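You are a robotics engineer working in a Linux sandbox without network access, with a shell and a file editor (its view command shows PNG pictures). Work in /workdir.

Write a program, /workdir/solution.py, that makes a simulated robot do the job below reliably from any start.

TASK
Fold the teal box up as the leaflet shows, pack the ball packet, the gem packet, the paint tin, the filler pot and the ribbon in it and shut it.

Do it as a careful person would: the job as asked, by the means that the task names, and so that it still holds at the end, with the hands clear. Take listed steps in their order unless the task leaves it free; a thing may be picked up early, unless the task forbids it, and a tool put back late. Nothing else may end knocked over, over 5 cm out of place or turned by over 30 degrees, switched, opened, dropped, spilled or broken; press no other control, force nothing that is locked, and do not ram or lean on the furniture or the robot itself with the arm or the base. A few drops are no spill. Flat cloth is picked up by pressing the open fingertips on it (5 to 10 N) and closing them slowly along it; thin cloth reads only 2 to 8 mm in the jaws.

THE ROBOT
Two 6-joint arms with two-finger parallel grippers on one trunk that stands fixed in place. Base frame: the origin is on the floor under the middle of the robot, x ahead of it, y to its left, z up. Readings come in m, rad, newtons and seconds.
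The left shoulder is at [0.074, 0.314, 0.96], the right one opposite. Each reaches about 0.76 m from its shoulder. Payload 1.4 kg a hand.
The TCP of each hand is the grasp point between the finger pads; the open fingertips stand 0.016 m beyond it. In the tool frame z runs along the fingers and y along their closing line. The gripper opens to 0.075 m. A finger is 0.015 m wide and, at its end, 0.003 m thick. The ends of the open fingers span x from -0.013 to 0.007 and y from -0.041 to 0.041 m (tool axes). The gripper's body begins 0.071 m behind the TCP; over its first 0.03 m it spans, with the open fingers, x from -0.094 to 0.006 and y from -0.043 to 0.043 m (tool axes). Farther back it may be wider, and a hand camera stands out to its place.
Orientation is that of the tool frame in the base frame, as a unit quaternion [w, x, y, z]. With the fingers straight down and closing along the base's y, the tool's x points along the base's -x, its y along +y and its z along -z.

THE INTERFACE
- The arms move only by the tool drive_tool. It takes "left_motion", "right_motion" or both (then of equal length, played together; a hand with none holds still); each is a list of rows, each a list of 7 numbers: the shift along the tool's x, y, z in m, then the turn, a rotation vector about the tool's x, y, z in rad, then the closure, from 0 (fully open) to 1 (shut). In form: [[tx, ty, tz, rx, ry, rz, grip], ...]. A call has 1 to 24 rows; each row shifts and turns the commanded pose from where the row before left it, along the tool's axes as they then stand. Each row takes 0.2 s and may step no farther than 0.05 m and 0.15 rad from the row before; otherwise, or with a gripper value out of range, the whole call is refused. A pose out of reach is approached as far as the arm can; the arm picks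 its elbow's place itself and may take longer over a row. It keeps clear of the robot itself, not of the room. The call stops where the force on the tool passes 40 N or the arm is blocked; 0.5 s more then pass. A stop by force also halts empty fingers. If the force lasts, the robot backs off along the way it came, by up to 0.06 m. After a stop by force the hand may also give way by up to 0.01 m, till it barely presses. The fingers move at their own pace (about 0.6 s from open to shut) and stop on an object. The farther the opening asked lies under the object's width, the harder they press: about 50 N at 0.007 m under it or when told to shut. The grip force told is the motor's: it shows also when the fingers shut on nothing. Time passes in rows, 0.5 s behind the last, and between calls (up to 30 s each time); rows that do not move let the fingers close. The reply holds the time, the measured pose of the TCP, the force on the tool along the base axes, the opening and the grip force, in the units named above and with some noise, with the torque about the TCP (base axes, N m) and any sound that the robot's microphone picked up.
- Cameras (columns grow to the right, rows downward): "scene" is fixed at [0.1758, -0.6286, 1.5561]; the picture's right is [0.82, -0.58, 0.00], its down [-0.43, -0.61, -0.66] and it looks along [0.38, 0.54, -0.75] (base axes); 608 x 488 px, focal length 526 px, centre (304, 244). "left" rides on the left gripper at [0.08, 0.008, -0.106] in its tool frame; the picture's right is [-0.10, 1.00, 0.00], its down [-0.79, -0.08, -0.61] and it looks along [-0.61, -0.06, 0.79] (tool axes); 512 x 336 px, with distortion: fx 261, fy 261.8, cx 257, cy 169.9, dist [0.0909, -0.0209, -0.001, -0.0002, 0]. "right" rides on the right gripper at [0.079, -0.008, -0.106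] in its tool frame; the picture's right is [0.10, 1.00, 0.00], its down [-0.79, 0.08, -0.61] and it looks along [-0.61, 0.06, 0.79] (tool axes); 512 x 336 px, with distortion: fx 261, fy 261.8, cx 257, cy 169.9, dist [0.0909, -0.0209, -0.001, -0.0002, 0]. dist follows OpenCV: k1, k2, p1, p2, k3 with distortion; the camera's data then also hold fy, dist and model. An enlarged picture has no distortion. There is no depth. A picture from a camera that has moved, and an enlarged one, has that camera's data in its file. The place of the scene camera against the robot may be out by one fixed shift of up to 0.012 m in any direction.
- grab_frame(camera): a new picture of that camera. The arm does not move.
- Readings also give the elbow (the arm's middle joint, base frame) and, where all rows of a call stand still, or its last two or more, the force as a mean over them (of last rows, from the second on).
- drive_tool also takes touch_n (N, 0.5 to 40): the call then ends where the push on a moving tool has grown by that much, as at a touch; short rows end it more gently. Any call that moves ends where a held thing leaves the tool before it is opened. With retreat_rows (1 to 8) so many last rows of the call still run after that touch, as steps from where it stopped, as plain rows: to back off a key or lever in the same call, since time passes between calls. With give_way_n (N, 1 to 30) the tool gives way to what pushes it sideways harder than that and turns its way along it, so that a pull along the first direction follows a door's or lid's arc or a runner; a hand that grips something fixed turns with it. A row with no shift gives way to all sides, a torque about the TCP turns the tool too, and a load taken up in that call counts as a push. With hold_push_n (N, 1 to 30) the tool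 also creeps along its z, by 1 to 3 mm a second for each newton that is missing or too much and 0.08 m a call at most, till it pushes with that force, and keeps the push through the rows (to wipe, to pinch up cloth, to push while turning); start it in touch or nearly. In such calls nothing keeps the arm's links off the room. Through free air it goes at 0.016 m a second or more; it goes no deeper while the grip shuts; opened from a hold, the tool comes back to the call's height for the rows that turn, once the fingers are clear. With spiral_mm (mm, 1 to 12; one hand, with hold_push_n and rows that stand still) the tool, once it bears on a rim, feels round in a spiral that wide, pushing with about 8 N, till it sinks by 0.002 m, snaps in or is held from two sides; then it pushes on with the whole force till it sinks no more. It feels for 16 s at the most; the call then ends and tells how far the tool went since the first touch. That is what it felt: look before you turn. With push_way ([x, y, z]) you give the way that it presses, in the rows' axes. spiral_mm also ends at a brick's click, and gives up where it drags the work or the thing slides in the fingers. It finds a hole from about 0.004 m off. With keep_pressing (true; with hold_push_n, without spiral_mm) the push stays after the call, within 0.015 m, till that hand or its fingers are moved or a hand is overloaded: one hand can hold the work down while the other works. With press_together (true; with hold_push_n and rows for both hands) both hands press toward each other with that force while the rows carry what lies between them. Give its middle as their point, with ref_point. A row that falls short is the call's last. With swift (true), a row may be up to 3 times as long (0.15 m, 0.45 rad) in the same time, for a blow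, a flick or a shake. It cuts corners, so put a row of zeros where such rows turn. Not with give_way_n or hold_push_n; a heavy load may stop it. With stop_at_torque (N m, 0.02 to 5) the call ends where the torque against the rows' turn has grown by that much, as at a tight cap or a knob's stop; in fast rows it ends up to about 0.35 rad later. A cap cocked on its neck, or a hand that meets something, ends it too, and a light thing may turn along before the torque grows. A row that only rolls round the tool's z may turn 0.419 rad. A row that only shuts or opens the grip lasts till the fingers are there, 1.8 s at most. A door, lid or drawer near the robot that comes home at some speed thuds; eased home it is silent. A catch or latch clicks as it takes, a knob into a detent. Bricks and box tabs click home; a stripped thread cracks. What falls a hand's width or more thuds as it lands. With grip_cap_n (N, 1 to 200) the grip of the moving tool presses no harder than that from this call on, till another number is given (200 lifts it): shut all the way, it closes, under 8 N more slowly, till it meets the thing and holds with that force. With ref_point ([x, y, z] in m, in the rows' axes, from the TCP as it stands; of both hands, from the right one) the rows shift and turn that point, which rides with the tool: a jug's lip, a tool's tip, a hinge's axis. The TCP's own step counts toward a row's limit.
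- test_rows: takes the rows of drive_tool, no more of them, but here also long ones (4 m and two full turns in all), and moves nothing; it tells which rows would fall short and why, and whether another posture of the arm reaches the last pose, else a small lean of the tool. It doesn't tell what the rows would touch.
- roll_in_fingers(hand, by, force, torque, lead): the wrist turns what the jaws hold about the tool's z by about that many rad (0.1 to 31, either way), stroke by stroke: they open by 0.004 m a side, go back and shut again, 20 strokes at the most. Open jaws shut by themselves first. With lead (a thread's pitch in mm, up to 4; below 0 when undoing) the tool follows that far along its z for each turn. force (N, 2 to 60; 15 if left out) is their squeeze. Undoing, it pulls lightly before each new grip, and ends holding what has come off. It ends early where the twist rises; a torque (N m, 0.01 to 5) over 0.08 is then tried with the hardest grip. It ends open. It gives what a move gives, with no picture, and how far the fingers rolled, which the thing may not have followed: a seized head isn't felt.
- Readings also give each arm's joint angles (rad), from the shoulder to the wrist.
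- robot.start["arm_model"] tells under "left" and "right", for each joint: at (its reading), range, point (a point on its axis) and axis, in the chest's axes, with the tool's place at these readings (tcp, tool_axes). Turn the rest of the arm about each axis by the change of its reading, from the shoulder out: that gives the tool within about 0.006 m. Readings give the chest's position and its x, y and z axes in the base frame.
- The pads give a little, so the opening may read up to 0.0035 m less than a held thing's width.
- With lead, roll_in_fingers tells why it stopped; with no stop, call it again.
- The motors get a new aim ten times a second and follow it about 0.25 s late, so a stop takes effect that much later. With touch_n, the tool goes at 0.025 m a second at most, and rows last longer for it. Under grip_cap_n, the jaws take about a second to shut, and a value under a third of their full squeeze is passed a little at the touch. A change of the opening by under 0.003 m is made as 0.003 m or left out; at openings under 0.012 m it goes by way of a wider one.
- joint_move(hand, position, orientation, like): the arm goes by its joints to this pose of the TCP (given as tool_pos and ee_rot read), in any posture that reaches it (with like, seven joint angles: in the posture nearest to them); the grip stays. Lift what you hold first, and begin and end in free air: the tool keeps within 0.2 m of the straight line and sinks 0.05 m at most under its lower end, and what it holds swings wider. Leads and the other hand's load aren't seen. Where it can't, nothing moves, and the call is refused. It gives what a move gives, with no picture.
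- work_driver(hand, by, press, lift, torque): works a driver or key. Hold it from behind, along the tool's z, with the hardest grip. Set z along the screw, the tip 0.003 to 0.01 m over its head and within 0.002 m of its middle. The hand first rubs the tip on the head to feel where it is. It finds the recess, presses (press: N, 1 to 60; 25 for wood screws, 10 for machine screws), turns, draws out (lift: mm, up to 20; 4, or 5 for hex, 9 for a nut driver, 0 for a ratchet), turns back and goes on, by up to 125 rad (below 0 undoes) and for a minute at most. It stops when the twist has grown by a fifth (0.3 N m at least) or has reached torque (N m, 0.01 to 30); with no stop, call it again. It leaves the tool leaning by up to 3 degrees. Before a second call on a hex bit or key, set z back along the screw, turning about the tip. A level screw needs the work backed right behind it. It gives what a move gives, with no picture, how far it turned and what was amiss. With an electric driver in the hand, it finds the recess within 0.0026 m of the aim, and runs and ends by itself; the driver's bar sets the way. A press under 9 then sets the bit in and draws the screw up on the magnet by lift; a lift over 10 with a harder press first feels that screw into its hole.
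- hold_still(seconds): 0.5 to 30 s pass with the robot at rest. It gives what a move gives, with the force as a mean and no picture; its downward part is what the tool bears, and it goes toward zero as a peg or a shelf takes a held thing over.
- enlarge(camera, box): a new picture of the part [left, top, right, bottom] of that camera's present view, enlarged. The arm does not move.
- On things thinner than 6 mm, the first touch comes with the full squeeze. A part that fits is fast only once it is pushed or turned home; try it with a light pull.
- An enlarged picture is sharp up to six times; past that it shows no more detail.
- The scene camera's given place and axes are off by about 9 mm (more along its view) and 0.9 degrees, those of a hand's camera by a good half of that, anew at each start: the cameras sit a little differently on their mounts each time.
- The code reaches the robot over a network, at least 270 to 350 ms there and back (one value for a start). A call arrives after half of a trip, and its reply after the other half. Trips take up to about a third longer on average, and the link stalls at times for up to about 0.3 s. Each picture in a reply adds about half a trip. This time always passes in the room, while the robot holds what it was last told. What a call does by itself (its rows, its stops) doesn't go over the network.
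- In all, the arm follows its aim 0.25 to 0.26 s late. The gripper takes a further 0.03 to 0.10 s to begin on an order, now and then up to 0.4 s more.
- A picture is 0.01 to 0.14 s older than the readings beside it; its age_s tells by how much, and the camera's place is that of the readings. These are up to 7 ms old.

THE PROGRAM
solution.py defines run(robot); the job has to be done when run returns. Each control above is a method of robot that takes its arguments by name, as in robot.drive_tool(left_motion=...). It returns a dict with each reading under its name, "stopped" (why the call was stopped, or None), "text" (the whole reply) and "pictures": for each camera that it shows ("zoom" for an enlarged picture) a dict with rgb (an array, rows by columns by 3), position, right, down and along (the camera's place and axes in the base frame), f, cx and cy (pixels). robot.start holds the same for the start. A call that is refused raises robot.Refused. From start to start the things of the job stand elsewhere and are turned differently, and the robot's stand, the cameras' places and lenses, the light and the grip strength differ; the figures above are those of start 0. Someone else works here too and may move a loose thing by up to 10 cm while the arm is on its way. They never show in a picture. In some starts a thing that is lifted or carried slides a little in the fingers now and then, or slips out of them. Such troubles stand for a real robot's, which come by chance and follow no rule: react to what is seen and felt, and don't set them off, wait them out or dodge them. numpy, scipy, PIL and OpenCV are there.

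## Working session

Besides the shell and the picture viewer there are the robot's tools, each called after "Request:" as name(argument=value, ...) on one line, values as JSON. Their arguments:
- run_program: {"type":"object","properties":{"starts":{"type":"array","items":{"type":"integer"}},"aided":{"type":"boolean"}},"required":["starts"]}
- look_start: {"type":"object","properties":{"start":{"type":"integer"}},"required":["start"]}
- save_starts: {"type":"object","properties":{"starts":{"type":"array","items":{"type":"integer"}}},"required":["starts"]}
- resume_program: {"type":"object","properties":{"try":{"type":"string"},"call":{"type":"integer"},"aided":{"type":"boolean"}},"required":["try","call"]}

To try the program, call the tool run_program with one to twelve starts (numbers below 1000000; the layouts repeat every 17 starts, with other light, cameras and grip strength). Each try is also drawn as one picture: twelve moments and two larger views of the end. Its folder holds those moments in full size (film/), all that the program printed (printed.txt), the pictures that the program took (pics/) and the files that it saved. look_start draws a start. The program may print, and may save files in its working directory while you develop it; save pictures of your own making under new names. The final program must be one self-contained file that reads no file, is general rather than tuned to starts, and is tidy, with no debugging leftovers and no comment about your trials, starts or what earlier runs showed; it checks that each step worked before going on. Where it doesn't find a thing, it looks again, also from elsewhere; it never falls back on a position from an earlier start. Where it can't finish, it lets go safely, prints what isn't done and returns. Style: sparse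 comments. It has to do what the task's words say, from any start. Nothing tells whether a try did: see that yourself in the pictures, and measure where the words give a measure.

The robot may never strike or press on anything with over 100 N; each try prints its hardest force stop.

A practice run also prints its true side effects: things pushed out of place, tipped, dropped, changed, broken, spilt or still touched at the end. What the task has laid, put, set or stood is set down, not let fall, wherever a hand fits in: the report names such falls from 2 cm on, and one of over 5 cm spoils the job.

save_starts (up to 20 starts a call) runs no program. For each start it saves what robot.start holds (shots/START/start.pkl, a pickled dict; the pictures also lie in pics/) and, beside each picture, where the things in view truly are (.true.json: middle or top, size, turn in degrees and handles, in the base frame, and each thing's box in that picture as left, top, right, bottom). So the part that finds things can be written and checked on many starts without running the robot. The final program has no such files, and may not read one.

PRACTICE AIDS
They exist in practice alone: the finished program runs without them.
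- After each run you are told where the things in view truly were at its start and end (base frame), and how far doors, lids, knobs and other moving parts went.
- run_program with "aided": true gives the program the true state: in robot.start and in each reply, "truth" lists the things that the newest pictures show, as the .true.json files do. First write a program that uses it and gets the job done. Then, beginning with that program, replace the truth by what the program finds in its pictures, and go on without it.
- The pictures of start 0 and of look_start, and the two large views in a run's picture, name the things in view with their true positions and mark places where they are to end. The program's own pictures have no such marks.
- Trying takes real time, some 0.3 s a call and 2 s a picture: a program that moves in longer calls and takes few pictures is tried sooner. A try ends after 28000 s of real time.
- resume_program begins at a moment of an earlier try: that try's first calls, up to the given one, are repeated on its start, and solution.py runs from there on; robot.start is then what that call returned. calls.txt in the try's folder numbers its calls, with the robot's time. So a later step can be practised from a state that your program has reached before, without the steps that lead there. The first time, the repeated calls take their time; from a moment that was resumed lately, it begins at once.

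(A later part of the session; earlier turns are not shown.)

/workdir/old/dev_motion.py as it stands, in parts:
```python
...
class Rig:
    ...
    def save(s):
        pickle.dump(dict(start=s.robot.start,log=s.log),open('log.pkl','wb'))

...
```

Request:
run_program(starts=[185,186,187,188,189,190,191,192,193,194])

```text
start 185: the program ran to its end; ended at 1854 s after 866 calls; force stops 0; side effects: none; picture: runs/102_start185/film.png
truly, at the start (base frame, m): teal box middle [0.363, -0.133, 0.741], turned -164.0 degrees; ball packet middle [0.441, 0.253, 0.758], turned 125.0 degrees; teal box inside top [0.364, -0.134, 0.743], turned -164.0 degrees; gem packet middle [0.483, 0.331, 0.757], turned 125.0 degrees; paint tin middle [0.597, 0.313, 0.758], turned 125.0 degrees; filler pot middle [0.551, 0.379, 0.758], turned 125.0 degrees; ribbon middle [0.529, 0.266, 0.757], turned 125.0 degrees; teal box wall top middle [0.324, 0.005, 0.741], turned to -0.0 degrees (shut 90.0, open 0.0); teal box inner wall middle [0.316, 0.033, 0.741], turned to -0.0 degrees (shut 90.0, open 0.0); teal box front wall middle [0.332, -0.024, 0.741], turned to -0.0 degrees (shut 90.0, open 0.0); teal box right front ear middle [0.228, -0.054, 0.741], turned to -0.0 degrees (shut 90.0, open 0.0); teal box left front ear middle [0.436, 0.005, 0.741], turned to -0.0 degrees (shut 90.0, open 0.0); teal box right side middle [0.259, -0.163, 0.741], turned to -0.0 degrees (shut 90.0, open 0.0); teal box left side middle [0.467, -0.103, 0.741], turned to -0.0 degrees (shut 90.0, open 0.0); supplies board middle [0.496, 0.292, 0.758], turned 125.0 degrees; teal box back wall middle [0.394, -0.242, 0.741], turned to -0.0 degrees (shut 90.0, open 0.0)
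truly, at the end (base frame, m): teal box middle [0.399, -0.038, 0.741], turned -180.0 degrees; ball packet middle [0.44, -0.012, 0.753], turned 180.0 degrees; teal box inside top [0.399, -0.04, 0.743], turned -180.0 degrees; gem packet middle [0.36, -0.043, 0.752], turned 180.0 degrees; paint tin middle [0.37, 0.0, 0.753], turned 35.0 degrees; filler pot middle [0.377, -0.091, 0.753], turned 20.0 degrees; ribbon middle [0.424, -0.061, 0.752], turned 5.0 degrees; supplies board middle [0.496, 0.292, 0.758], turned 125.0 degrees; teal box right back ear middle [0.347, -0.122, 0.768], turned to 89.5 degrees (shut 90.0, open 0.0); teal box back wall middle [0.399, -0.126, 0.768], turned to 87.7 degrees (shut 90.0, open 0.0); teal box left back ear middle [0.451, -0.122, 0.768], turned to 89.5 degrees (shut 90.0, open 0.0)
truly, parts that move: teal box wall top turns from 90 (shut) to 0 (open) degrees: -0 at the start, -0.1 to 94.4 on the way, 88.1 at the end; teal box inner wall turns from 90 (shut) to 0 (open) degrees: -0 at the start, -0 to 104.3 on the way, 91.1 at the end; teal box front wall turns from 90 (shut) to 0 (open) degrees: -0 at the start, -3.2 to 90.5 on the way, 89.5 at the end; teal box right front ear turns from 90 (shut) to 0 (open) degrees: -0 at the start, -0.6 to 131.4 on the way, 89.6 at the end; teal box left front ear turns from 90 (shut) to 0 (open) degrees: -0 at the start, -5.7 to 131 on the way, 89.6 at the end; teal box right side turns from 90 (shut) to 0 (open) degrees: -0 at the start, -0 to 131.1 on the way, 89.8 at the end; teal box left side turns from 90 (shut) to 0 (open) degrees: -0 at the start, -0 to 138.6 on the way, 89.1 at the end; teal box back wall turns from 90 (shut) to 0 (open) degrees: -0 at the start, -1.7 to 88 on the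 way, 87.7 at the end
The box is folded, packed and shut.

start 186: the program ran to its end; ended at 1774 s after 806 calls; force stops 1, the hardest at 40 N; side effects: none; picture: runs/102_start186/film.png
truly, at the start (base frame, m): teal box middle [0.497, -0.162, 0.741], turned 164.0 degrees; ball packet middle [0.517, 0.182, 0.758], turned -109.0 degrees; teal box inside top [0.497, -0.164, 0.743], turned 164.0 degrees; gem packet middle [0.429, 0.17, 0.757], turned -109.0 degrees; paint tin middle [0.376, 0.272, 0.758], turned -109.0 degrees; filler pot middle [0.35, 0.196, 0.758], turned -109.0 degrees; ribbon middle [0.454, 0.246, 0.757], turned -109.0 degrees; teal box right side middle [0.393, -0.131, 0.741], turned to -0.0 degrees (shut 90.0, open 0.0); teal box right front ear middle [0.425, -0.024, 0.741], turned to -0.0 degrees (shut 90.0, open 0.0); teal box right back ear middle [0.362, -0.239, 0.741], turned to 0.0 degrees (shut 90.0, open 0.0); teal box front wall middle [0.529, -0.053, 0.741], turned to -0.0 degrees (shut 90.0, open 0.0); teal box wall top middle [0.538, -0.025, 0.741], turned to -0.0 degrees (shut 90.0, open 0.0); supplies board middle [0.453, 0.204, 0.758], turned -109.0 degrees; teal box back wall middle [0.465, -0.271, 0.741], turned to -0.0 degrees (shut 90.0, open 0.0); teal box inner wall middle [0.546, 0.004, 0.741], turned to -0.0 degrees (shut 90.0, open 0.0); teal box right lid wing middle [0.34, -0.35, 0.741], turned to 0.0 degrees (shut 90.0, open 0.0)
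truly, at the end (base frame, m): teal box middle [0.401, -0.045, 0.741], turned -180.0 degrees; ball packet middle [0.439, -0.015, 0.753], turned 180.0 degrees; teal box inside top [0.401, -0.046, 0.743], turned -180.0 degrees; gem packet middle [0.358, -0.048, 0.752], turned 180.0 degrees; paint tin middle [0.369, -0.003, 0.753], turned 162.0 degrees; filler pot middle [0.378, -0.098, 0.753], turned 176.0 degrees; ribbon middle [0.43, -0.075, 0.752], turned -97.0 degrees; supplies board middle [0.453, 0.204, 0.758], turned -109.0 degrees; teal box right back ear middle [0.349, -0.129, 0.768], turned to 89.5 degrees (shut 90.0, open 0.0); teal box back wall middle [0.401, -0.132, 0.768], turned to 87.7 degrees (shut 90.0, open 0.0); teal box left back ear middle [0.453, -0.128, 0.768], turned to 89.5 degrees (shut 90.0, open 0.0)
truly, parts that move: teal box right side turns from 90 (shut) to 0 (open) degrees: -0 at the start, -0 to 117 on the way, 89.4 at the end; teal box right front ear turns from 90 (shut) to 0 (open) degrees: -0 at the start, -1.5 to 130.1 on the way, 89.6 at the end; teal box right back ear turns from 90 (shut) to 0 (open) degrees: 0 at the start, -2.3 to 148.1 on the way, 89.5 at the end; teal box front wall turns from 90 (shut) to 0 (open) degrees: -0 at the start, -4.3 to 90.5 on the way, 89.5 at the end; teal box wall top turns from 90 (shut) to 0 (open) degrees: -0 at the start, -0.1 to 99.2 on the way, 88.9 at the end; teal box back wall turns from 90 (shut) to 0 (open) degrees: -0 at the start, -0.8 to 87.7 on the way, 87.7 at the end; teal box inner wall turns from 90 (shut) to 0 (open) degrees: -0 at the start, -0 to 108.3 on the way, 90.3 at the end; teal box right lid wing turns from 90 (shut) to 0 (open) degrees: 0 at the start, 0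 to 158.7 on the way, 93 at the end
A pinch is broken off: stopped in row 1 (right hand): the force on the tool passed its limit at 40 N (the readings are from after the stop); the commanded pose is now the measured one
The box is folded, packed and shut.

start 187: the program ran to its end; ended at 1843 s after 852 calls; force stops 0; side effects: none; picture: runs/102_start187/film.png
truly, at the start (base frame, m): teal box middle [0.507, -0.121, 0.741], turned 179.0 degrees; ball packet middle [0.526, 0.318, 0.758], turned 34.0 degrees; teal box inside top [0.507, -0.123, 0.743], turned 179.0 degrees; gem packet middle [0.605, 0.275, 0.757], turned 34.0 degrees; paint tin middle [0.586, 0.161, 0.758], turned 34.0 degrees; filler pot middle [0.652, 0.206, 0.758], turned 34.0 degrees; ribbon middle [0.539, 0.23, 0.757], turned 34.0 degrees; teal box right front ear middle [0.401, -0.007, 0.741], turned to -0.0 degrees (shut 90.0, open 0.0); teal box right side middle [0.399, -0.119, 0.741], turned to -0.0 degrees (shut 90.0, open 0.0); teal box right back ear middle [0.397, -0.232, 0.741], turned to 0.0 degrees (shut 90.0, open 0.0); teal box front wall middle [0.509, -0.008, 0.741], turned to -0.0 degrees (shut 90.0, open 0.0); teal box wall top middle [0.509, 0.022, 0.741], turned to -0.0 degrees (shut 90.0, open 0.0); teal box inner wall middle [0.51, 0.051, 0.741], turned to -0.0 degrees (shut 90.0, open 0.0); teal box back wall middle [0.505, -0.234, 0.741], turned to -0.0 degrees (shut 90.0, open 0.0); teal box right lid wing middle [0.406, -0.344, 0.741], turned to 0.0 degrees (shut 90.0, open 0.0); teal box left front ear middle [0.617, -0.01, 0.741], turned to -0.0 degrees (shut 90.0, open 0.0)
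truly, at the end (base frame, m): teal box middle [0.422, -0.027, 0.741], turned -178.0 degrees; ball packet middle [0.454, 0.003, 0.753], turned 2.0 degrees; teal box inside top [0.422, -0.029, 0.743], turned -178.0 degrees; gem packet middle [0.384, -0.033, 0.752], turned 1.0 degrees; paint tin middle [0.387, 0.008, 0.753], turned -40.0 degrees; filler pot middle [0.404, -0.086, 0.753], turned -42.0 degrees; ribbon middle [0.456, -0.061, 0.752], turned 50.0 degrees; supplies board middle [0.565, 0.262, 0.758], turned 34.0 degrees; teal box right back ear middle [0.373, -0.113, 0.768], turned to 89.5 degrees (shut 90.0, open 0.0); teal box back wall middle [0.425, -0.115, 0.768], turned to 87.7 degrees (shut 90.0, open 0.0)
truly, parts that move: teal box right front ear turns from 90 (shut) to 0 (open) degrees: -0 at the start, -9.5 to 130.8 on the way, 89.6 at the end; teal box right side turns from 90 (shut) to 0 (open) degrees: -0 at the start, -0 to 139.2 on the way, 90.5 at the end; teal box right back ear turns from 90 (shut) to 0 (open) degrees: 0 at the start, -9.4 to 148 on the way, 89.5 at the end; teal box front wall turns from 90 (shut) to 0 (open) degrees: -0 at the start, -2 to 90.5 on the way, 89.5 at the end; teal box wall top turns from 90 (shut) to 0 (open) degrees: -0 at the start, -0.1 to 97.3 on the way, 89.8 at the end; teal box inner wall turns from 90 (shut) to 0 (open) degrees: -0 at the start, -0 to 105.8 on the way, 89.4 at the end; teal box back wall turns from 90 (shut) to 0 (open) degrees: -0 at the start, -0.9 to 87.7 on the way, 87.7 at the end; teal box right lid wing turns from 90 (shut) to 0 (open) degrees: 0 at the start, -0.2 to 153.5 on the way, 89.8 at the end
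Trouble with the filler pot: it has slipped
The box is folded, packed and shut.

start 188: the program ran to its end; ended at 1843 s after 892 calls; force stops 0; side effects: none; picture: runs/102_start188/film.png
truly, at the start (base frame, m): teal box middle [0.382, -0.198, 0.741], turned 170.0 degrees; ball packet middle [0.508, 0.204, 0.758], turned -39.0 degrees; teal box inside top [0.382, -0.2, 0.743], turned 170.0 degrees; gem packet middle [0.49, 0.117, 0.757], turned -39.0 degrees; paint tin middle [0.375, 0.102, 0.758], turned -39.0 degrees; filler pot middle [0.438, 0.052, 0.758], turned -39.0 degrees; ribbon middle [0.427, 0.167, 0.757], turned -39.0 degrees; teal box right side middle [0.276, -0.18, 0.741], turned to -0.0 degrees (shut 90.0, open 0.0); teal box right front ear middle [0.294, -0.069, 0.741], turned to -0.0 degrees (shut 90.0, open 0.0); supplies board middle [0.466, 0.151, 0.758], turned -39.0 degrees; teal box inner wall middle [0.411, -0.028, 0.741], turned to -0.0 degrees (shut 90.0, open 0.0); teal box front wall middle [0.401, -0.087, 0.741], turned to -0.0 degrees (shut 90.0, open 0.0); teal box right back ear middle [0.257, -0.291, 0.741], turned to 0.0 degrees (shut 90.0, open 0.0); teal box wall top middle [0.406, -0.057, 0.741], turned to -0.0 degrees (shut 90.0, open 0.0); teal box back wall middle [0.363, -0.31, 0.741], turned to -0.0 degrees (shut 90.0, open 0.0); teal box left side middle [0.489, -0.216, 0.741], turned to -0.0 degrees (shut 90.0, open 0.0)
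truly, at the end (base frame, m): teal box middle [0.373, -0.163, 0.741], turned -179.0 degrees; ball packet middle [0.407, -0.133, 0.753], turned 1.0 degrees; teal box inside top [0.373, -0.165, 0.743], turned -179.0 degrees; gem packet middle [0.338, -0.167, 0.752], turned 16.0 degrees; paint tin middle [0.341, -0.115, 0.753], turned -97.0 degrees; filler pot middle [0.351, -0.216, 0.753], turned -98.0 degrees; ribbon middle [0.401, -0.195, 0.752], turned -24.0 degrees; teal box right back ear middle [0.322, -0.248, 0.768], turned to 89.5 degrees (shut 90.0, open 0.0); teal box back wall middle [0.375, -0.251, 0.768], turned to 87.7 degrees (shut 90.0, open 0.0); teal box left back ear middle [0.427, -0.245, 0.768], turned to 89.5 degrees (shut 90.0, open 0.0); teal box right lid wing middle [0.296, -0.169, 0.771], turned to 91.7 degrees (shut 90.0, open 0.0); teal box lid middle [0.373, -0.17, 0.792], turned to 94.3 degrees (shut 90.0, open 0.0); teal box right side middle [0.291, -0.165, 0.768], turned to 89.6 degrees (shut 90.0, open 0.0); teal box left lid wing middle [0.449, -0.166, 0.771], turned to 91.1 degrees (shut 90.0, open 0.0); teal box left side middle [0.454, -0.161, 0.768], turned to 89.6 degrees (shut 90.0, open 0.0); supplies board middle [0.466, 0.151, 0.758], turned -39.0 degrees
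truly, parts that move: teal box right side turns from 90 (shut) to 0 (open) degrees: -0 at the start, -0 to 127.7 on the way, 89.6 at the end; teal box right front ear turns from 90 (shut) to 0 (open) degrees: -0 at the start, -0.7 to 130.5 on the way, 89.6 at the end; teal box inner wall turns from 90 (shut) to 0 (open) degrees: -0 at the start, -0 to 110.4 on the way, 90.1 at the end; teal box front wall turns from 90 (shut) to 0 (open) degrees: -0 at the start, -3.8 to 90.5 on the way, 89.5 at the end; teal box right back ear turns from 90 (shut) to 0 (open) degrees: 0 at the start, 0 to 148.7 on the way, 89.5 at the end; teal box wall top turns from 90 (shut) to 0 (open) degrees: -0 at the start, -0.1 to 94.7 on the way, 89.1 at the end; teal box back wall turns from 90 (shut) to 0 (open) degrees: -0 at the start, -0.4 to 87.7 on the way, 87.7 at the end; teal box left side turns from 90 (shut) to 0 (open) degrees: -0 at the start, -0 to 139.4 on the way, 89.6 at the end
A pinch is broken off: the card isn't in the fingers
The box is folded, packed and shut.

start 189: the program ran to its end; ended at 1859 s after 851 calls; force stops 0; side effects: none; picture: runs/102_start189/film.png
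truly, at the start (base frame, m): teal box middle [0.464, -0.191, 0.741], turned 162.0 degrees; ball packet middle [0.401, 0.279, 0.758], turned 47.0 degrees; teal box inside top [0.464, -0.192, 0.743], turned 162.0 degrees; gem packet middle [0.487, 0.253, 0.757], turned 47.0 degrees; paint tin middle [0.493, 0.138, 0.758], turned 47.0 degrees; filler pot middle [0.548, 0.197, 0.758], turned 47.0 degrees; ribbon middle [0.432, 0.195, 0.757], turned 47.0 degrees; teal box right side middle [0.361, -0.157, 0.741], turned to -0.0 degrees (shut 90.0, open 0.0); teal box right front ear middle [0.397, -0.05, 0.741], turned to -0.0 degrees (shut 90.0, open 0.0); teal box right back ear middle [0.326, -0.264, 0.741], turned to 0.0 degrees (shut 90.0, open 0.0); teal box front wall middle [0.499, -0.083, 0.741], turned to -0.0 degrees (shut 90.0, open 0.0); teal box wall top middle [0.509, -0.055, 0.741], turned to -0.0 degrees (shut 90.0, open 0.0); teal box inner wall middle [0.518, -0.027, 0.741], turned to -0.0 degrees (shut 90.0, open 0.0); teal box back wall middle [0.429, -0.299, 0.741], turned to -0.0 degrees (shut 90.0, open 0.0); teal box right lid wing middle [0.301, -0.374, 0.741], turned to 0.0 degrees (shut 90.0, open 0.0); teal box left side middle [0.567, -0.225, 0.741], turned to -0.0 degrees (shut 90.0, open 0.0)
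truly, at the end (base frame, m): teal box middle [0.4, -0.071, 0.741], turned -179.0 degrees; ball packet middle [0.433, -0.042, 0.753], turned 1.0 degrees; teal box inside top [0.4, -0.072, 0.743], turned -179.0 degrees; gem packet middle [0.354, -0.075, 0.752], turned 0.0 degrees; paint tin middle [0.364, -0.029, 0.753], turned -26.0 degrees; filler pot middle [0.378, -0.125, 0.753], turned -27.0 degrees; ribbon middle [0.422, -0.097, 0.752], turned -57.0 degrees; supplies board middle [0.451, 0.232, 0.758], turned 47.0 degrees; teal box right back ear middle [0.349, -0.155, 0.768], turned to 89.5 degrees (shut 90.0, open 0.0); teal box back wall middle [0.401, -0.158, 0.768], turned to 87.7 degrees (shut 90.0, open 0.0); teal box left back ear middle [0.453, -0.153, 0.768], turned to 89.5 degrees (shut 90.0, open 0.0)
truly, parts that move: teal box right side turns from 90 (shut) to 0 (open) degrees: -0 at the start, -0 to 121.4 on the way, 89.7 at the end; teal box right front ear turns from 90 (shut) to 0 (open) degrees: -0 at the start, -0.9 to 130.1 on the way, 89.6 at the end; teal box right back ear turns from 90 (shut) to 0 (open) degrees: 0 at the start, -2.8 to 148.9 on the way, 89.5 at the end; teal box front wall turns from 90 (shut) to 0 (open) degrees: -0 at the start, -5.2 to 90.5 on the way, 89.5 at the end; teal box wall top turns from 90 (shut) to 0 (open) degrees: -0 at the start, -0.1 to 99.3 on the way, 90.9 at the end; teal box inner wall turns from 90 (shut) to 0 (open) degrees: -0 at the start, -2.6 to 99.3 on the way, 88.3 at the end; teal box back wall turns from 90 (shut) to 0 (open) degrees: -0 at the start, -0.9 to 88.9 on the way, 87.7 at the end; teal box right lid wing turns from 90 (shut) to 0 (open) degrees: 0 at the start, 0 to 151.1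 on the way, 88.7 at the end
A pinch is broken off: the card isn't in the fingers
The box is folded, packed and shut.

start 190: the program ran to its end; ended at 1811 s after 843 calls; force stops 0; side effects: none; picture: runs/102_start190/film.png
truly, at the start (base frame, m): teal box middle [0.424, -0.391, 0.741], turned 161.0 degrees; ball packet middle [0.439, 0.04, 0.758], turned 152.0 degrees; teal box inside top [0.424, -0.393, 0.743], turned 161.0 degrees; gem packet middle [0.441, 0.13, 0.757], turned 152.0 degrees; paint tin middle [0.551, 0.165, 0.758], turned 152.0 degrees; filler pot middle [0.48, 0.203, 0.758], turned 152.0 degrees; ribbon middle [0.512, 0.092, 0.757], turned 152.0 degrees; teal box right front ear middle [0.359, -0.25, 0.741], turned to -0.0 degrees (shut 90.0, open 0.0); teal box right side middle [0.322, -0.356, 0.741], turned to -0.0 degrees (shut 90.0, open 0.0); teal box front wall middle [0.461, -0.284, 0.741], turned to -0.0 degrees (shut 90.0, open 0.0); teal box wall top middle [0.471, -0.256, 0.741], turned to -0.0 degrees (shut 90.0, open 0.0); teal box inner wall middle [0.48, -0.228, 0.741], turned to -0.0 degrees (shut 90.0, open 0.0); teal box right back ear middle [0.285, -0.462, 0.741], turned to 0.0 degrees (shut 90.0, open 0.0); teal box left front ear middle [0.563, -0.32, 0.741], turned to -0.0 degrees (shut 90.0, open 0.0); teal box back wall middle [0.387, -0.498, 0.741], turned to -0.0 degrees (shut 90.0, open 0.0); teal box left side middle [0.526, -0.426, 0.741], turned to -0.0 degrees (shut 90.0, open 0.0)
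truly, at the end (base frame, m): teal box middle [0.355, -0.187, 0.741], turned -179.0 degrees; ball packet middle [0.387, -0.16, 0.753], turned -178.0 degrees; teal box inside top [0.355, -0.189, 0.743], turned -179.0 degrees; gem packet middle [0.311, -0.194, 0.752], turned -179.0 degrees; paint tin middle [0.32, -0.148, 0.753], turned 78.0 degrees; filler pot middle [0.328, -0.24, 0.753], turned 78.0 degrees; ribbon middle [0.385, -0.213, 0.752], turned 108.0 degrees; teal box right back ear middle [0.304, -0.272, 0.768], turned to 89.5 degrees (shut 90.0, open 0.0); teal box back wall middle [0.356, -0.275, 0.768], turned to 87.7 degrees (shut 90.0, open 0.0); teal box left back ear middle [0.408, -0.27, 0.768], turned to 89.5 degrees (shut 90.0, open 0.0); teal box lid middle [0.355, -0.194, 0.792], turned to 94.1 degrees (shut 90.0, open 0.0); teal box right lid wing middle [0.279, -0.193, 0.771], turned to 91.7 degrees (shut 90.0, open 0.0); teal box right side middle [0.273, -0.189, 0.768], turned to 89.6 degrees (shut 90.0, open 0.0); teal box left lid wing middle [0.432, -0.19, 0.771], turned to 88.8 degrees (shut 90.0, open 0.0); teal box left side middle [0.437, -0.186, 0.768], turned to 89.6 degrees (shut 90.0, open 0.0); teal box wall top middle [0.354, -0.104, 0.795], turned to 87.6 degrees (shut 90.0, open 0.0)
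truly, parts that move: teal box right front ear turns from 90 (shut) to 0 (open) degrees: -0 at the start, -0.7 to 130.9 on the way, 89.6 at the end; teal box right side turns from 90 (shut) to 0 (open) degrees: -0 at the start, -0 to 128.7 on the way, 89.6 at the end; teal box front wall turns from 90 (shut) to 0 (open) degrees: -0 at the start, -3.8 to 90.7 on the way, 89.5 at the end; teal box wall top turns from 90 (shut) to 0 (open) degrees: -0 at the start, -0.1 to 89.5 on the way, 87.6 at the end; teal box inner wall turns from 90 (shut) to 0 (open) degrees: -0 at the start, -0 to 107.4 on the way, 91.6 at the end; teal box right back ear turns from 90 (shut) to 0 (open) degrees: 0 at the start, -0.3 to 148.4 on the way, 89.5 at the end; teal box left front ear turns from 90 (shut) to 0 (open) degrees: -0 at the start, -24.9 to 131 on the way, 89.6 at the end; teal box back wall turns from 90 (shut) to 0 (open) degrees: -0 at the start, -1 to 87.7 on the way, 87.7 at the end
The box is folded, packed and shut.

start 191: the program ran to its end; ended at 1796 s after 834 calls; force stops 0; side effects: none; picture: runs/102_start191/film.png
truly, at the start (base frame, m): teal box middle [0.4, -0.189, 0.741], turned 152.0 degrees; ball packet middle [0.481, 0.148, 0.758], turned 132.0 degrees; teal box inside top [0.4, -0.19, 0.743], turned 152.0 degrees; gem packet middle [0.514, 0.231, 0.757], turned 132.0 degrees; paint tin middle [0.63, 0.226, 0.758], turned 132.0 degrees; filler pot middle [0.576, 0.286, 0.758], turned 132.0 degrees; ribbon middle [0.568, 0.171, 0.757], turned 132.0 degrees; teal box right front ear middle [0.357, -0.039, 0.741], turned to -0.0 degrees (shut 90.0, open 0.0); teal box right side middle [0.304, -0.139, 0.741],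 turned to -0.0 degrees (shut 90.0, open 0.0); teal box front wall middle [0.453, -0.088, 0.741], turned to -0.0 degrees (shut 90.0, open 0.0); teal box right back ear middle [0.252, -0.239, 0.741], turned to 0.0 degrees (shut 90.0, open 0.0); teal box wall top middle [0.467, -0.062, 0.741], turned to -0.0 degrees (shut 90.0, open 0.0); supplies board middle [0.532, 0.193, 0.758], turned 132.0 degrees; teal box inner wall middle [0.48, -0.036, 0.741], turned to -0.0 degrees (shut 90.0, open 0.0); teal box back wall middle [0.348, -0.289, 0.741], turned to -0.0 degrees (shut 90.0, open 0.0); teal box left front ear middle [0.548, -0.139, 0.741], turned to -0.0 degrees (shut 90.0, open 0.0)
truly, at the end (base frame, m): teal box middle [0.383, -0.064, 0.741], turned -178.0 degrees; ball packet middle [0.418, -0.034, 0.753], turned -178.0 degrees; teal box inside top [0.383, -0.065, 0.743], turned -178.0 degrees; gem packet middle [0.345, -0.068, 0.752], turned -177.0 degrees; paint tin middle [0.349, -0.024, 0.753], turned 58.0 degrees; filler pot middle [0.36, -0.116, 0.753], turned 44.0 degrees; ribbon middle [0.411, -0.084, 0.752], turned 71.0 degrees; teal box right back ear middle [0.334, -0.149, 0.768], turned to 89.5 degrees (shut 90.0, open 0.0); teal box back wall middle [0.386, -0.151, 0.768], turned to 87.7 degrees (shut 90.0, open 0.0); teal box left back ear middle [0.438, -0.145, 0.768], turned to 89.5 degrees (shut 90.0, open 0.0); supplies board middle [0.532, 0.193, 0.758], turned 132.0 degrees
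truly, parts that move: teal box right front ear turns from 90 (shut) to 0 (open) degrees: -0 at the start, -1.6 to 130.5 on the way, 89.6 at the end; teal box right side turns from 90 (shut) to 0 (open) degrees: -0 at the start, -0 to 127.3 on the way, 90.3 at the end; teal box front wall turns from 90 (shut) to 0 (open) degrees: -0 at the start, -4.2 to 90.5 on the way, 89.5 at the end; teal box right back ear turns from 90 (shut) to 0 (open) degrees: 0 at the start, 0 to 148.2 on the way, 89.5 at the end; teal box wall top turns from 90 (shut) to 0 (open) degrees: -0 at the start, -0.1 to 96.5 on the way, 89.8 at the end; teal box inner wall turns from 90 (shut) to 0 (open) degrees: -0 at the start, -0 to 106.5 on the way, 89.4 at the end; teal box back wall turns from 90 (shut) to 0 (open) degrees: -0 at the start, -0.6 to 88.5 on the way, 87.7 at the end; teal box left front ear turns from 90 (shut) to 0 (open) degrees: -0 at the start, -24.2 to 131.6 on the way, 89.6 at the end
The box is folded, packed and shut.

start 192: the program ran to its end; ended at 1953 s after 935 calls; force stops 1, the hardest at 40 N; side effects: none; picture: runs/102_start192/film.png
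truly, at the start (base frame, m): teal box middle [0.358, -0.183, 0.741], turned 176.0 degrees; ball packet middle [0.39, 0.312, 0.758], turned 5.0 degrees; teal box inside top [0.358, -0.185, 0.743], turned 176.0 degrees; gem packet middle [0.437, 0.236, 0.757], turned 5.0 degrees; paint tin middle [0.365, 0.146, 0.758], turned 5.0 degrees; filler pot middle [0.444, 0.153, 0.758], turned 5.0 degrees; ribbon middle [0.357, 0.229, 0.757], turned 5.0 degrees; teal box right front ear middle [0.257, -0.064, 0.741], turned to -0.0 degrees (shut 90.0, open 0.0); teal box wall top middle [0.367, -0.04, 0.741], turned to -0.0 degrees (shut 90.0, open 0.0); teal box front wall middle [0.365, -0.07, 0.741], turned to -0.0 degrees (shut 90.0, open 0.0); teal box inner wall middle [0.369, -0.011, 0.741], turned to -0.0 degrees (shut 90.0, open 0.0); teal box right side middle [0.25, -0.176, 0.741], turned to -0.0 degrees (shut 90.0, open 0.0); teal box left front ear middle [0.473, -0.078, 0.741], turned to -0.0 degrees (shut 90.0, open 0.0); teal box right back ear middle [0.243, -0.288, 0.741], turned to 0.0 degrees (shut 90.0, open 0.0); teal box left side middle [0.466, -0.19, 0.741], turned to -0.0 degrees (shut 90.0, open 0.0); teal box back wall middle [0.351, -0.296, 0.741], turned to -0.0 degrees (shut 90.0, open 0.0)
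truly, at the end (base frame, m): teal box middle [0.375, -0.048, 0.741], turned -179.0 degrees; ball packet middle [0.411, -0.017, 0.753], turned 1.0 degrees; teal box inside top [0.375, -0.05, 0.743], turned -179.0 degrees; gem packet middle [0.332, -0.051, 0.752], turned 0.0 degrees; paint tin middle [0.344, -0.008, 0.753], turned -55.0 degrees; filler pot middle [0.354, -0.096, 0.753], turned -69.0 degrees; ribbon middle [0.404, -0.078, 0.752], turned 20.0 degrees; supplies board middle [0.396, 0.244, 0.758], turned 5.0 degrees; teal box right back ear middle [0.324, -0.133, 0.768], turned to 89.4 degrees (shut 90.0, open 0.0); teal box back wall middle [0.376, -0.136, 0.768], turned to 87.5 degrees (shut 90.0, open 0.0); teal box left back ear middle [0.429, -0.131, 0.768], turned to 89.4 degrees (shut 90.0, open 0.0)
truly, parts that move: teal box right front ear turns from 90 (shut) to 0 (open) degrees: -0 at the start, -1.5 to 130.3 on the way, 89.6 at the end; teal box wall top turns from 90 (shut) to 0 (open) degrees: -0 at the start, -0.1 to 94.5 on the way, 89.7 at the end; teal box front wall turns from 90 (shut) to 0 (open) degrees: -0 at the start, -5.1 to 90.5 on the way, 89.5 at the end; teal box inner wall turns from 90 (shut) to 0 (open) degrees: -0 at the start, -0 to 104.8 on the way, 89.5 at the end; teal box right side turns from 90 (shut) to 0 (open) degrees: -0 at the start, -0 to 124.9 on the way, 89.2 at the end; teal box left front ear turns from 90 (shut) to 0 (open) degrees: -0 at the start, -5.6 to 131.2 on the way, 89.6 at the end; teal box right back ear turns from 90 (shut) to 0 (open) degrees: 0 at the start, -0.3 to 147.9 on the way, 89.4 at the end; teal box left side turns from 90 (shut) to 0 (open) degrees: -0 at the start, -0 to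 138.5 on the way, 89.2 at the end
A pinch is broken off: the card isn't in the fingers
Trouble with the inner wall: stopped in row 2 (left hand): the force on the tool passed its limit at 40 N (the readings are from after the stop); the commanded pose is now the measured one
A pinch is broken off: the card isn't in the fingers
The box is folded, packed and shut.

start 193: the program ran to its end; ended at 1716 s after 813 calls; force stops 0; side effects: none; picture: runs/102_start193/film.png
truly, at the start (base frame, m): teal box middle [0.405, -0.108, 0.741], turned 152.0 degrees; ball packet middle [0.474, 0.279, 0.758], turned 75.0 degrees; teal box inside top [0.404, -0.11, 0.743], turned 152.0 degrees; gem packet middle [0.562, 0.296, 0.757], turned 75.0 degrees; paint tin middle [0.621, 0.198, 0.758], turned 75.0 degrees; filler pot middle [0.642, 0.275, 0.758], turned 75.0 degrees; ribbon middle [0.541, 0.219, 0.757], turned 75.0 degrees; teal box right side middle [0.309, -0.058, 0.741], turned to -0.0 degrees (shut 90.0, open 0.0); teal box right back ear middle [0.257, -0.158, 0.741], turned to 0.0 degrees (shut 90.0, open 0.0); teal box right front ear middle [0.361, 0.042, 0.741], turned to -0.0 degrees (shut 90.0, open 0.0); teal box back wall middle [0.353, -0.209, 0.741], turned to -0.0 degrees (shut 90.0, open 0.0); teal box front wall middle [0.458, -0.008, 0.741], turned to -0.0 degrees (shut 90.0, open 0.0); teal box right lid wing middle [0.215, -0.262, 0.741], turned to 0.0 degrees (shut 90.0, open 0.0); teal box wall top middle [0.471, 0.019, 0.741], turned to -0.0 degrees (shut 90.0, open 0.0); teal box lid middle [0.303, -0.304, 0.741], turned to -0.0 degrees (shut 90.0, open 0.0); teal box inner wall middle [0.485, 0.045, 0.741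], turned to -0.0 degrees (shut 90.0, open 0.0)
truly, at the end (base frame, m): teal box middle [0.408, -0.047, 0.741], turned 175.0 degrees; ball packet middle [0.443, -0.02, 0.753], turned -5.0 degrees; teal box inside top [0.408, -0.048, 0.743], turned 175.0 degrees; gem packet middle [0.365, -0.046, 0.752], turned -7.0 degrees; paint tin middle [0.379, -0.005, 0.753], turned -6.0 degrees; filler pot middle [0.38, -0.101, 0.753], turned -20.0 degrees; ribbon middle [0.437, -0.079, 0.752], turned 85.0 degrees; supplies board middle [0.54, 0.261, 0.758], turned 75.0 degrees; teal box back wall middle [0.4, -0.134, 0.768], turned to 87.8 degrees (shut 90.0, open 0.0); teal box right back ear middle [0.349, -0.125, 0.768], turned to 89.5 degrees (shut 90.0, open 0.0); teal box left back ear middle [0.453, -0.134, 0.768], turned to 89.5 degrees (shut 90.0, open 0.0)
truly, parts that move: teal box right side turns from 90 (shut) to 0 (open) degrees: -0 at the start, -0 to 129.8 on the way, 90 at the end; teal box right back ear turns from 90 (shut) to 0 (open) degrees: 0 at the start, 0 to 147.4 on the way, 89.5 at the end; teal box right front ear turns from 90 (shut) to 0 (open) degrees: -0 at the start, -1.3 to 130.8 on the way, 89.6 at the end; teal box back wall turns from 90 (shut) to 0 (open) degrees: -0 at the start, -1.8 to 88.7 on the way, 87.8 at the end; teal box front wall turns from 90 (shut) to 0 (open) degrees: -0 at the start, -3.6 to 90.5 on the way, 89.5 at the end; teal box right lid wing turns from 90 (shut) to 0 (open) degrees: 0 at the start, 0 to 155 on the way, 91.5 at the end; teal box wall top turns from 90 (shut) to 0 (open) degrees: -0 at the start, -0.1 to 96.5 on the way, 89.6 at the end; teal box lid turns from 90 (shut) to 0 (open) degrees: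 -0 at the start, -2.7 to 94.5 on the way, 94.5 at the end
The box is folded, packed and shut.

start 194: the program ran to its end; ended at 1859 s after 889 calls; force stops 1, the hardest at 40 N; side effects: none; picture: runs/102_start194/film.png
truly, at the start (base frame, m): teal box middle [0.4, -0.177, 0.741], turned 173.0 degrees; ball packet middle [0.422, 0.274, 0.758], turned 70.0 degrees; teal box inside top [0.4, -0.179, 0.743], turned 173.0 degrees; gem packet middle [0.511, 0.284, 0.757], turned 70.0 degrees; paint tin middle [0.561, 0.18, 0.758], turned 70.0 degrees; filler pot middle [0.589, 0.255, 0.758], turned 70.0 degrees; ribbon middle [0.483, 0.209, 0.757], turned 70.0 degrees; teal box right front ear middle [0.306, -0.053, 0.741], turned to -0.0 degrees (shut 90.0, open 0.0); teal box right side middle [0.292, -0.165, 0.741], turned to -0.0 degrees (shut 90.0, open 0.0); teal box front wall middle [0.413, -0.065, 0.741], turned to -0.0 degrees (shut 90.0, open 0.0); teal box wall top middle [0.417, -0.035, 0.741], turned to -0.0 degrees (shut 90.0, open 0.0); teal box inner wall middle [0.42, -0.006, 0.741], turned to -0.0 degrees (shut 90.0, open 0.0); teal box right back ear middle [0.279, -0.276, 0.741], turned to 0.0 degrees (shut 90.0, open 0.0); teal box back wall middle [0.387, -0.29, 0.741], turned to -0.0 degrees (shut 90.0, open 0.0); teal box left front ear middle [0.52, -0.078, 0.741], turned to -0.0 degrees (shut 90.0, open 0.0); teal box left side middle [0.507, -0.19, 0.741], turned to -0.0 degrees (shut 90.0, open 0.0)
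truly, at the end (base frame, m): teal box middle [0.381, -0.03, 0.741], turned -179.0 degrees; ball packet middle [0.415, -0.003, 0.753], turned 2.0 degrees; teal box inside top [0.381, -0.031, 0.743], turned -179.0 degrees; gem packet middle [0.337, -0.034, 0.752], turned 2.0 degrees; paint tin middle [0.348, 0.01, 0.753], turned -5.0 degrees; filler pot middle [0.361, -0.087, 0.753], turned -20.0 degrees; ribbon middle [0.409, -0.048, 0.752], turned -20.0 degrees; supplies board middle [0.486, 0.25, 0.758], turned 70.0 degrees; teal box right back ear middle [0.331, -0.115, 0.768], turned to 89.5 degrees (shut 90.0, open 0.0); teal box back wall middle [0.383, -0.117, 0.768], turned to 87.6 degrees (shut 90.0, open 0.0); teal box left back ear middle [0.436, -0.112, 0.768], turned to 89.5 degrees (shut 90.0, open 0.0)
truly, parts that move: teal box right front ear turns from 90 (shut) to 0 (open) degrees: -0 at the start, -1.7 to 130.4 on the way, 89.6 at the end; teal box right side turns from 90 (shut) to 0 (open) degrees: -0 at the start, -0 to 128.9 on the way, 89.4 at the end; teal box front wall turns from 90 (shut) to 0 (open) degrees: -0 at the start, -4.2 to 90.5 on the way, 89.5 at the end; teal box wall top turns from 90 (shut) to 0 (open) degrees: -0 at the start, -0.1 to 96.4 on the way, 89.5 at the end; teal box inner wall turns from 90 (shut) to 0 (open) degrees: -0 at the start, -0 to 107.4 on the way, 89.7 at the end; teal box right back ear turns from 90 (shut) to 0 (open) degrees: 0 at the start, 0 to 148.5 on the way, 89.5 at the end; teal box back wall turns from 90 (shut) to 0 (open) degrees: -0 at the start, -1.6 to 87.6 on the way, 87.6 at the end; teal box left front ear turns from 90 (shut) to 0 (open) degrees: -0 at the start, -9.1 to 131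 on the way, 89.6 at the end
A pinch is broken off: stopped in row 2 (right hand): the force on the tool passed its limit at 40 N (the readings are from after the stop); the commanded pose is now the measured one
Trouble with the side walls: the box has been moved
A pinch is broken off: the card isn't in the fingers
The box is folded, packed and shut.
```

```bash
cd /workdir && cmp solution.py old/final_102.py && cmp solution.py runs/102_start185/solution.py && echo same; cat /tmp/ends2.py; python3 /tmp/ends2.py 102; ls runs/102_start185 | head; ls runs/102_start187/pics | wc -l
```

```text
same
import sys,glob,re
from PIL import Image,ImageDraw
R=sorted(glob.glob('runs/%s*'%sys.argv[1])); W=Image.new('RGB',(4*400,((len(R)+3)//4)*263))
for i,r in enumerate(R):
    f=max(glob.glob(r+'/pics/*_right.png'),key=lambda f:int(re.findall(r'(\d+)_right',f)[0]))
    im=Image.open(f).convert('RGB').resize((400,263),Image.LANCZOS); ImageDraw.Draw(im).text((4,4),r[5:]+' '+f.split('/')[-1],fill='red'); W.paste(im,(i%4*400,i//4*263))
W.save('pics/ends2.png')
calls.txt
film
film.png
pics
printed.txt
solution.py
276
```

View /workdir/pics/ends2.png

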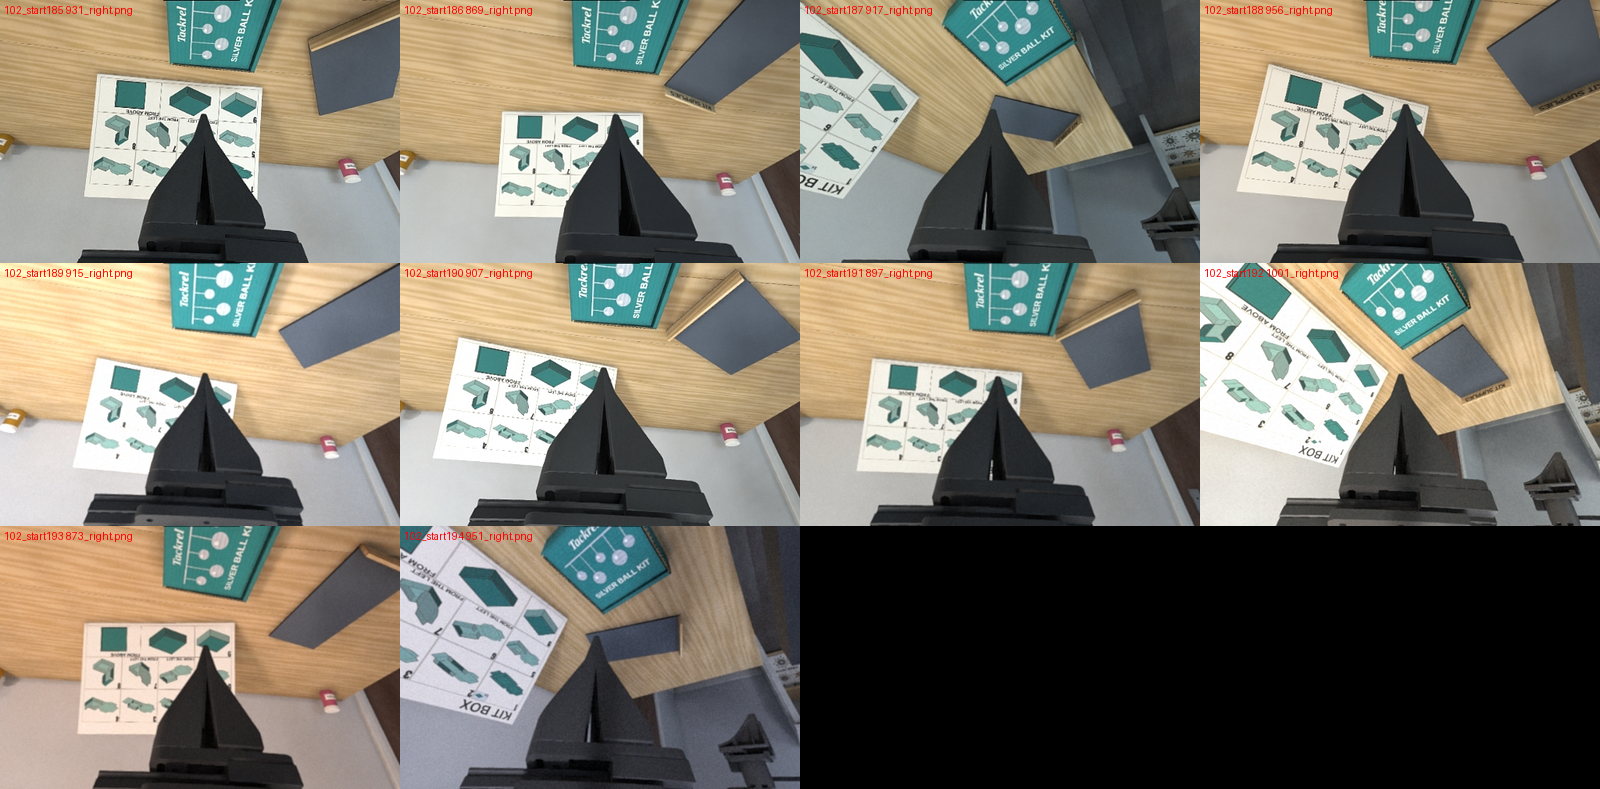

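```bash
cd /workdir && python3 - <<'EOF'
from PIL import Image, ImageDraw
W=Image.new('RGB',(4*400,3*321))
for i,s in enumerate(range(185,195)):
    c=Image.open(f'runs/102_start{s}/film.png').convert('RGB').crop((71,600,569,1000)).resize((400,321),Image.LANCZOS)
    ImageDraw.Draw(c).text((4,4),str(s),fill='red'); W.paste(c,(i%4*400,i//4*321))
W.save('pics/ends102_scene.png')
EOF
grep -c "A pinch is broken off" runs/102_start*/printed.txt; grep -n "slipped" -B14 -A6 src/h_pack.py | head -80
```

```text
runs/102_start185/printed.txt:0
runs/102_start186/printed.txt:1
runs/102_start187/printed.txt:0
runs/102_start188/printed.txt:1
runs/102_start189/printed.txt:1
runs/102_start190/printed.txt:0
runs/102_start191/printed.txt:0
runs/102_start192/printed.txt:2
runs/102_start193/printed.txt:0
runs/102_start194/printed.txt:2
299-        hand = self.left
300-        origin, across = self.pick(item)
301-        hold, boxed = inv(origin) @ item.pose, item.name in self.seats
302-        try:
303-            if not self.holding(across):
304-                raise Trouble("the fingers have missed")
305-            if boxed and not self.holding(across, 0.0008):
306-                self.grip(hand, across + 0.01)
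307-                raise Trouble("the fingers have caught the card too")
308-            hand.cap = item.squeeze
309-            self.grip(hand, 0)
310-            say('squeeze', item.name, hand.squeeze, hand.opening)
311-            self.move(hand, [hand.lifted(origin, height) for height in (0.03, 0.075)], speed=0.08)
312-            if not self.holding(across):
313:                raise Trouble("it has slipped")
314-            self.hover(hand, lambda: hand.lifted(self.plan_place(item, hold, across), 0.072), 0, TABLE + 0.08)
315-            place = self.plan_place(item, hold, across)
316-            item.pose = frame(None, (place @ hold)[:3, 3])
317-            self.seats.pop(item.name, None)
318-            self.travel(hand, hand.lifted(place, 0.072), 0)
319-            if not self.holding(across):
320:                raise Trouble("it has slipped")
321-            self.lower(place)
322-            if hand.pose[2, 3] > place[2, 3] + 0.016:
323-                raise Trouble("something is in the way")
324-            self.set_down(place, across)
325-        except Trouble as trouble:
326-            print(f"Trouble with the {item.name}: {trouble}")
```

View /workdir/pics/ends102_scene.png

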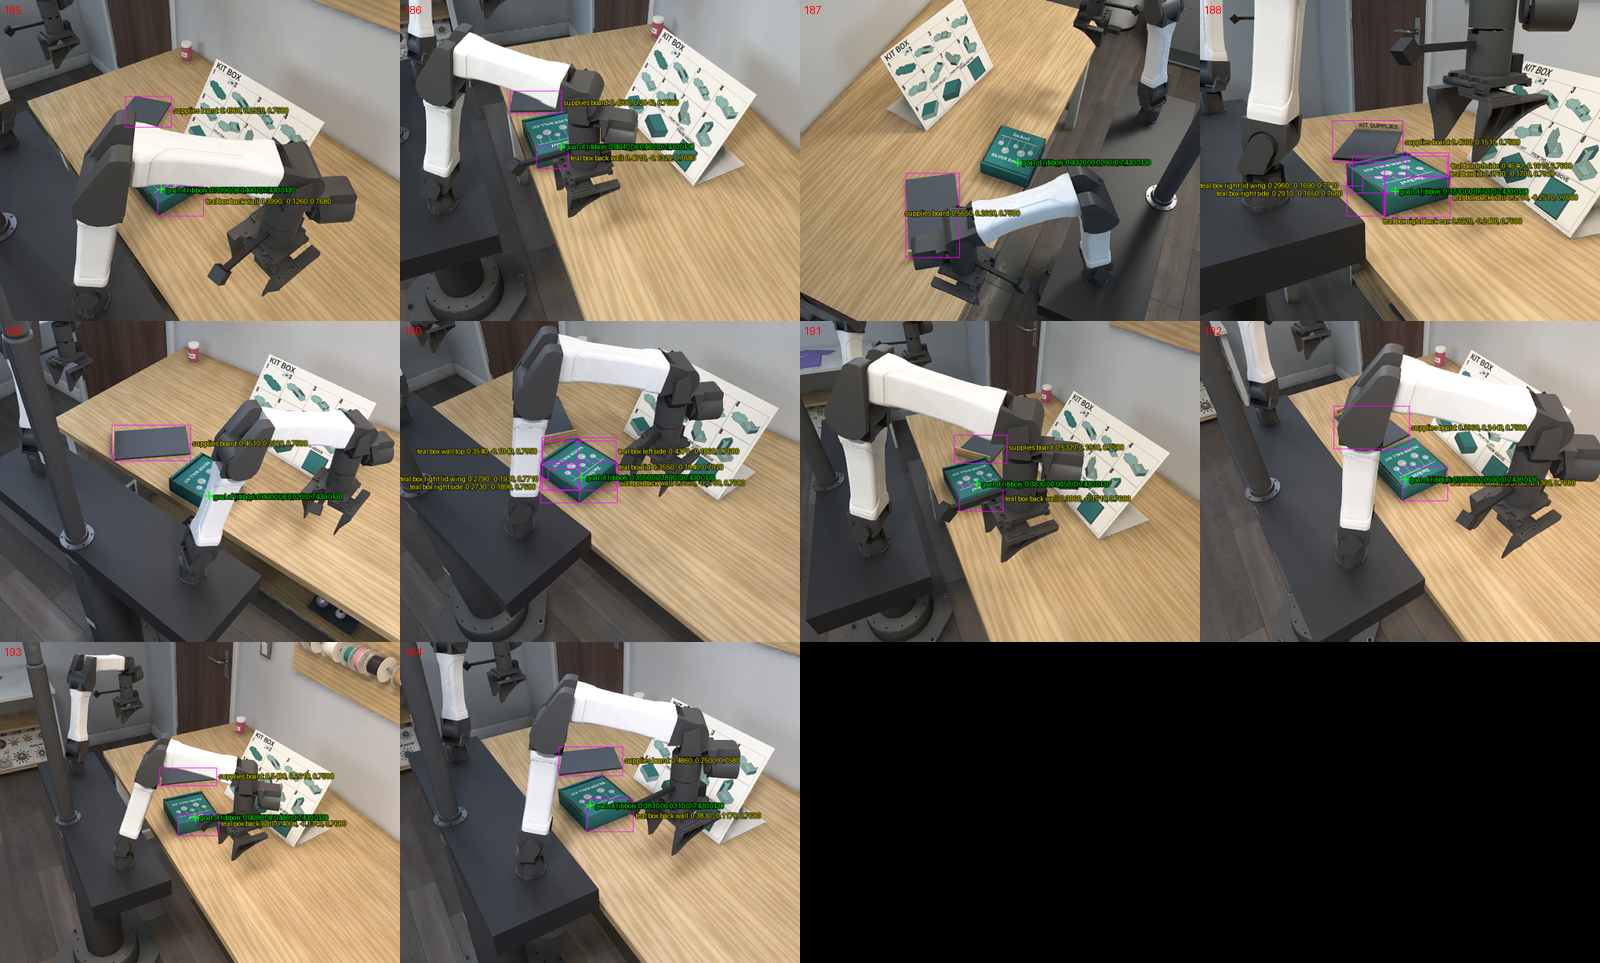

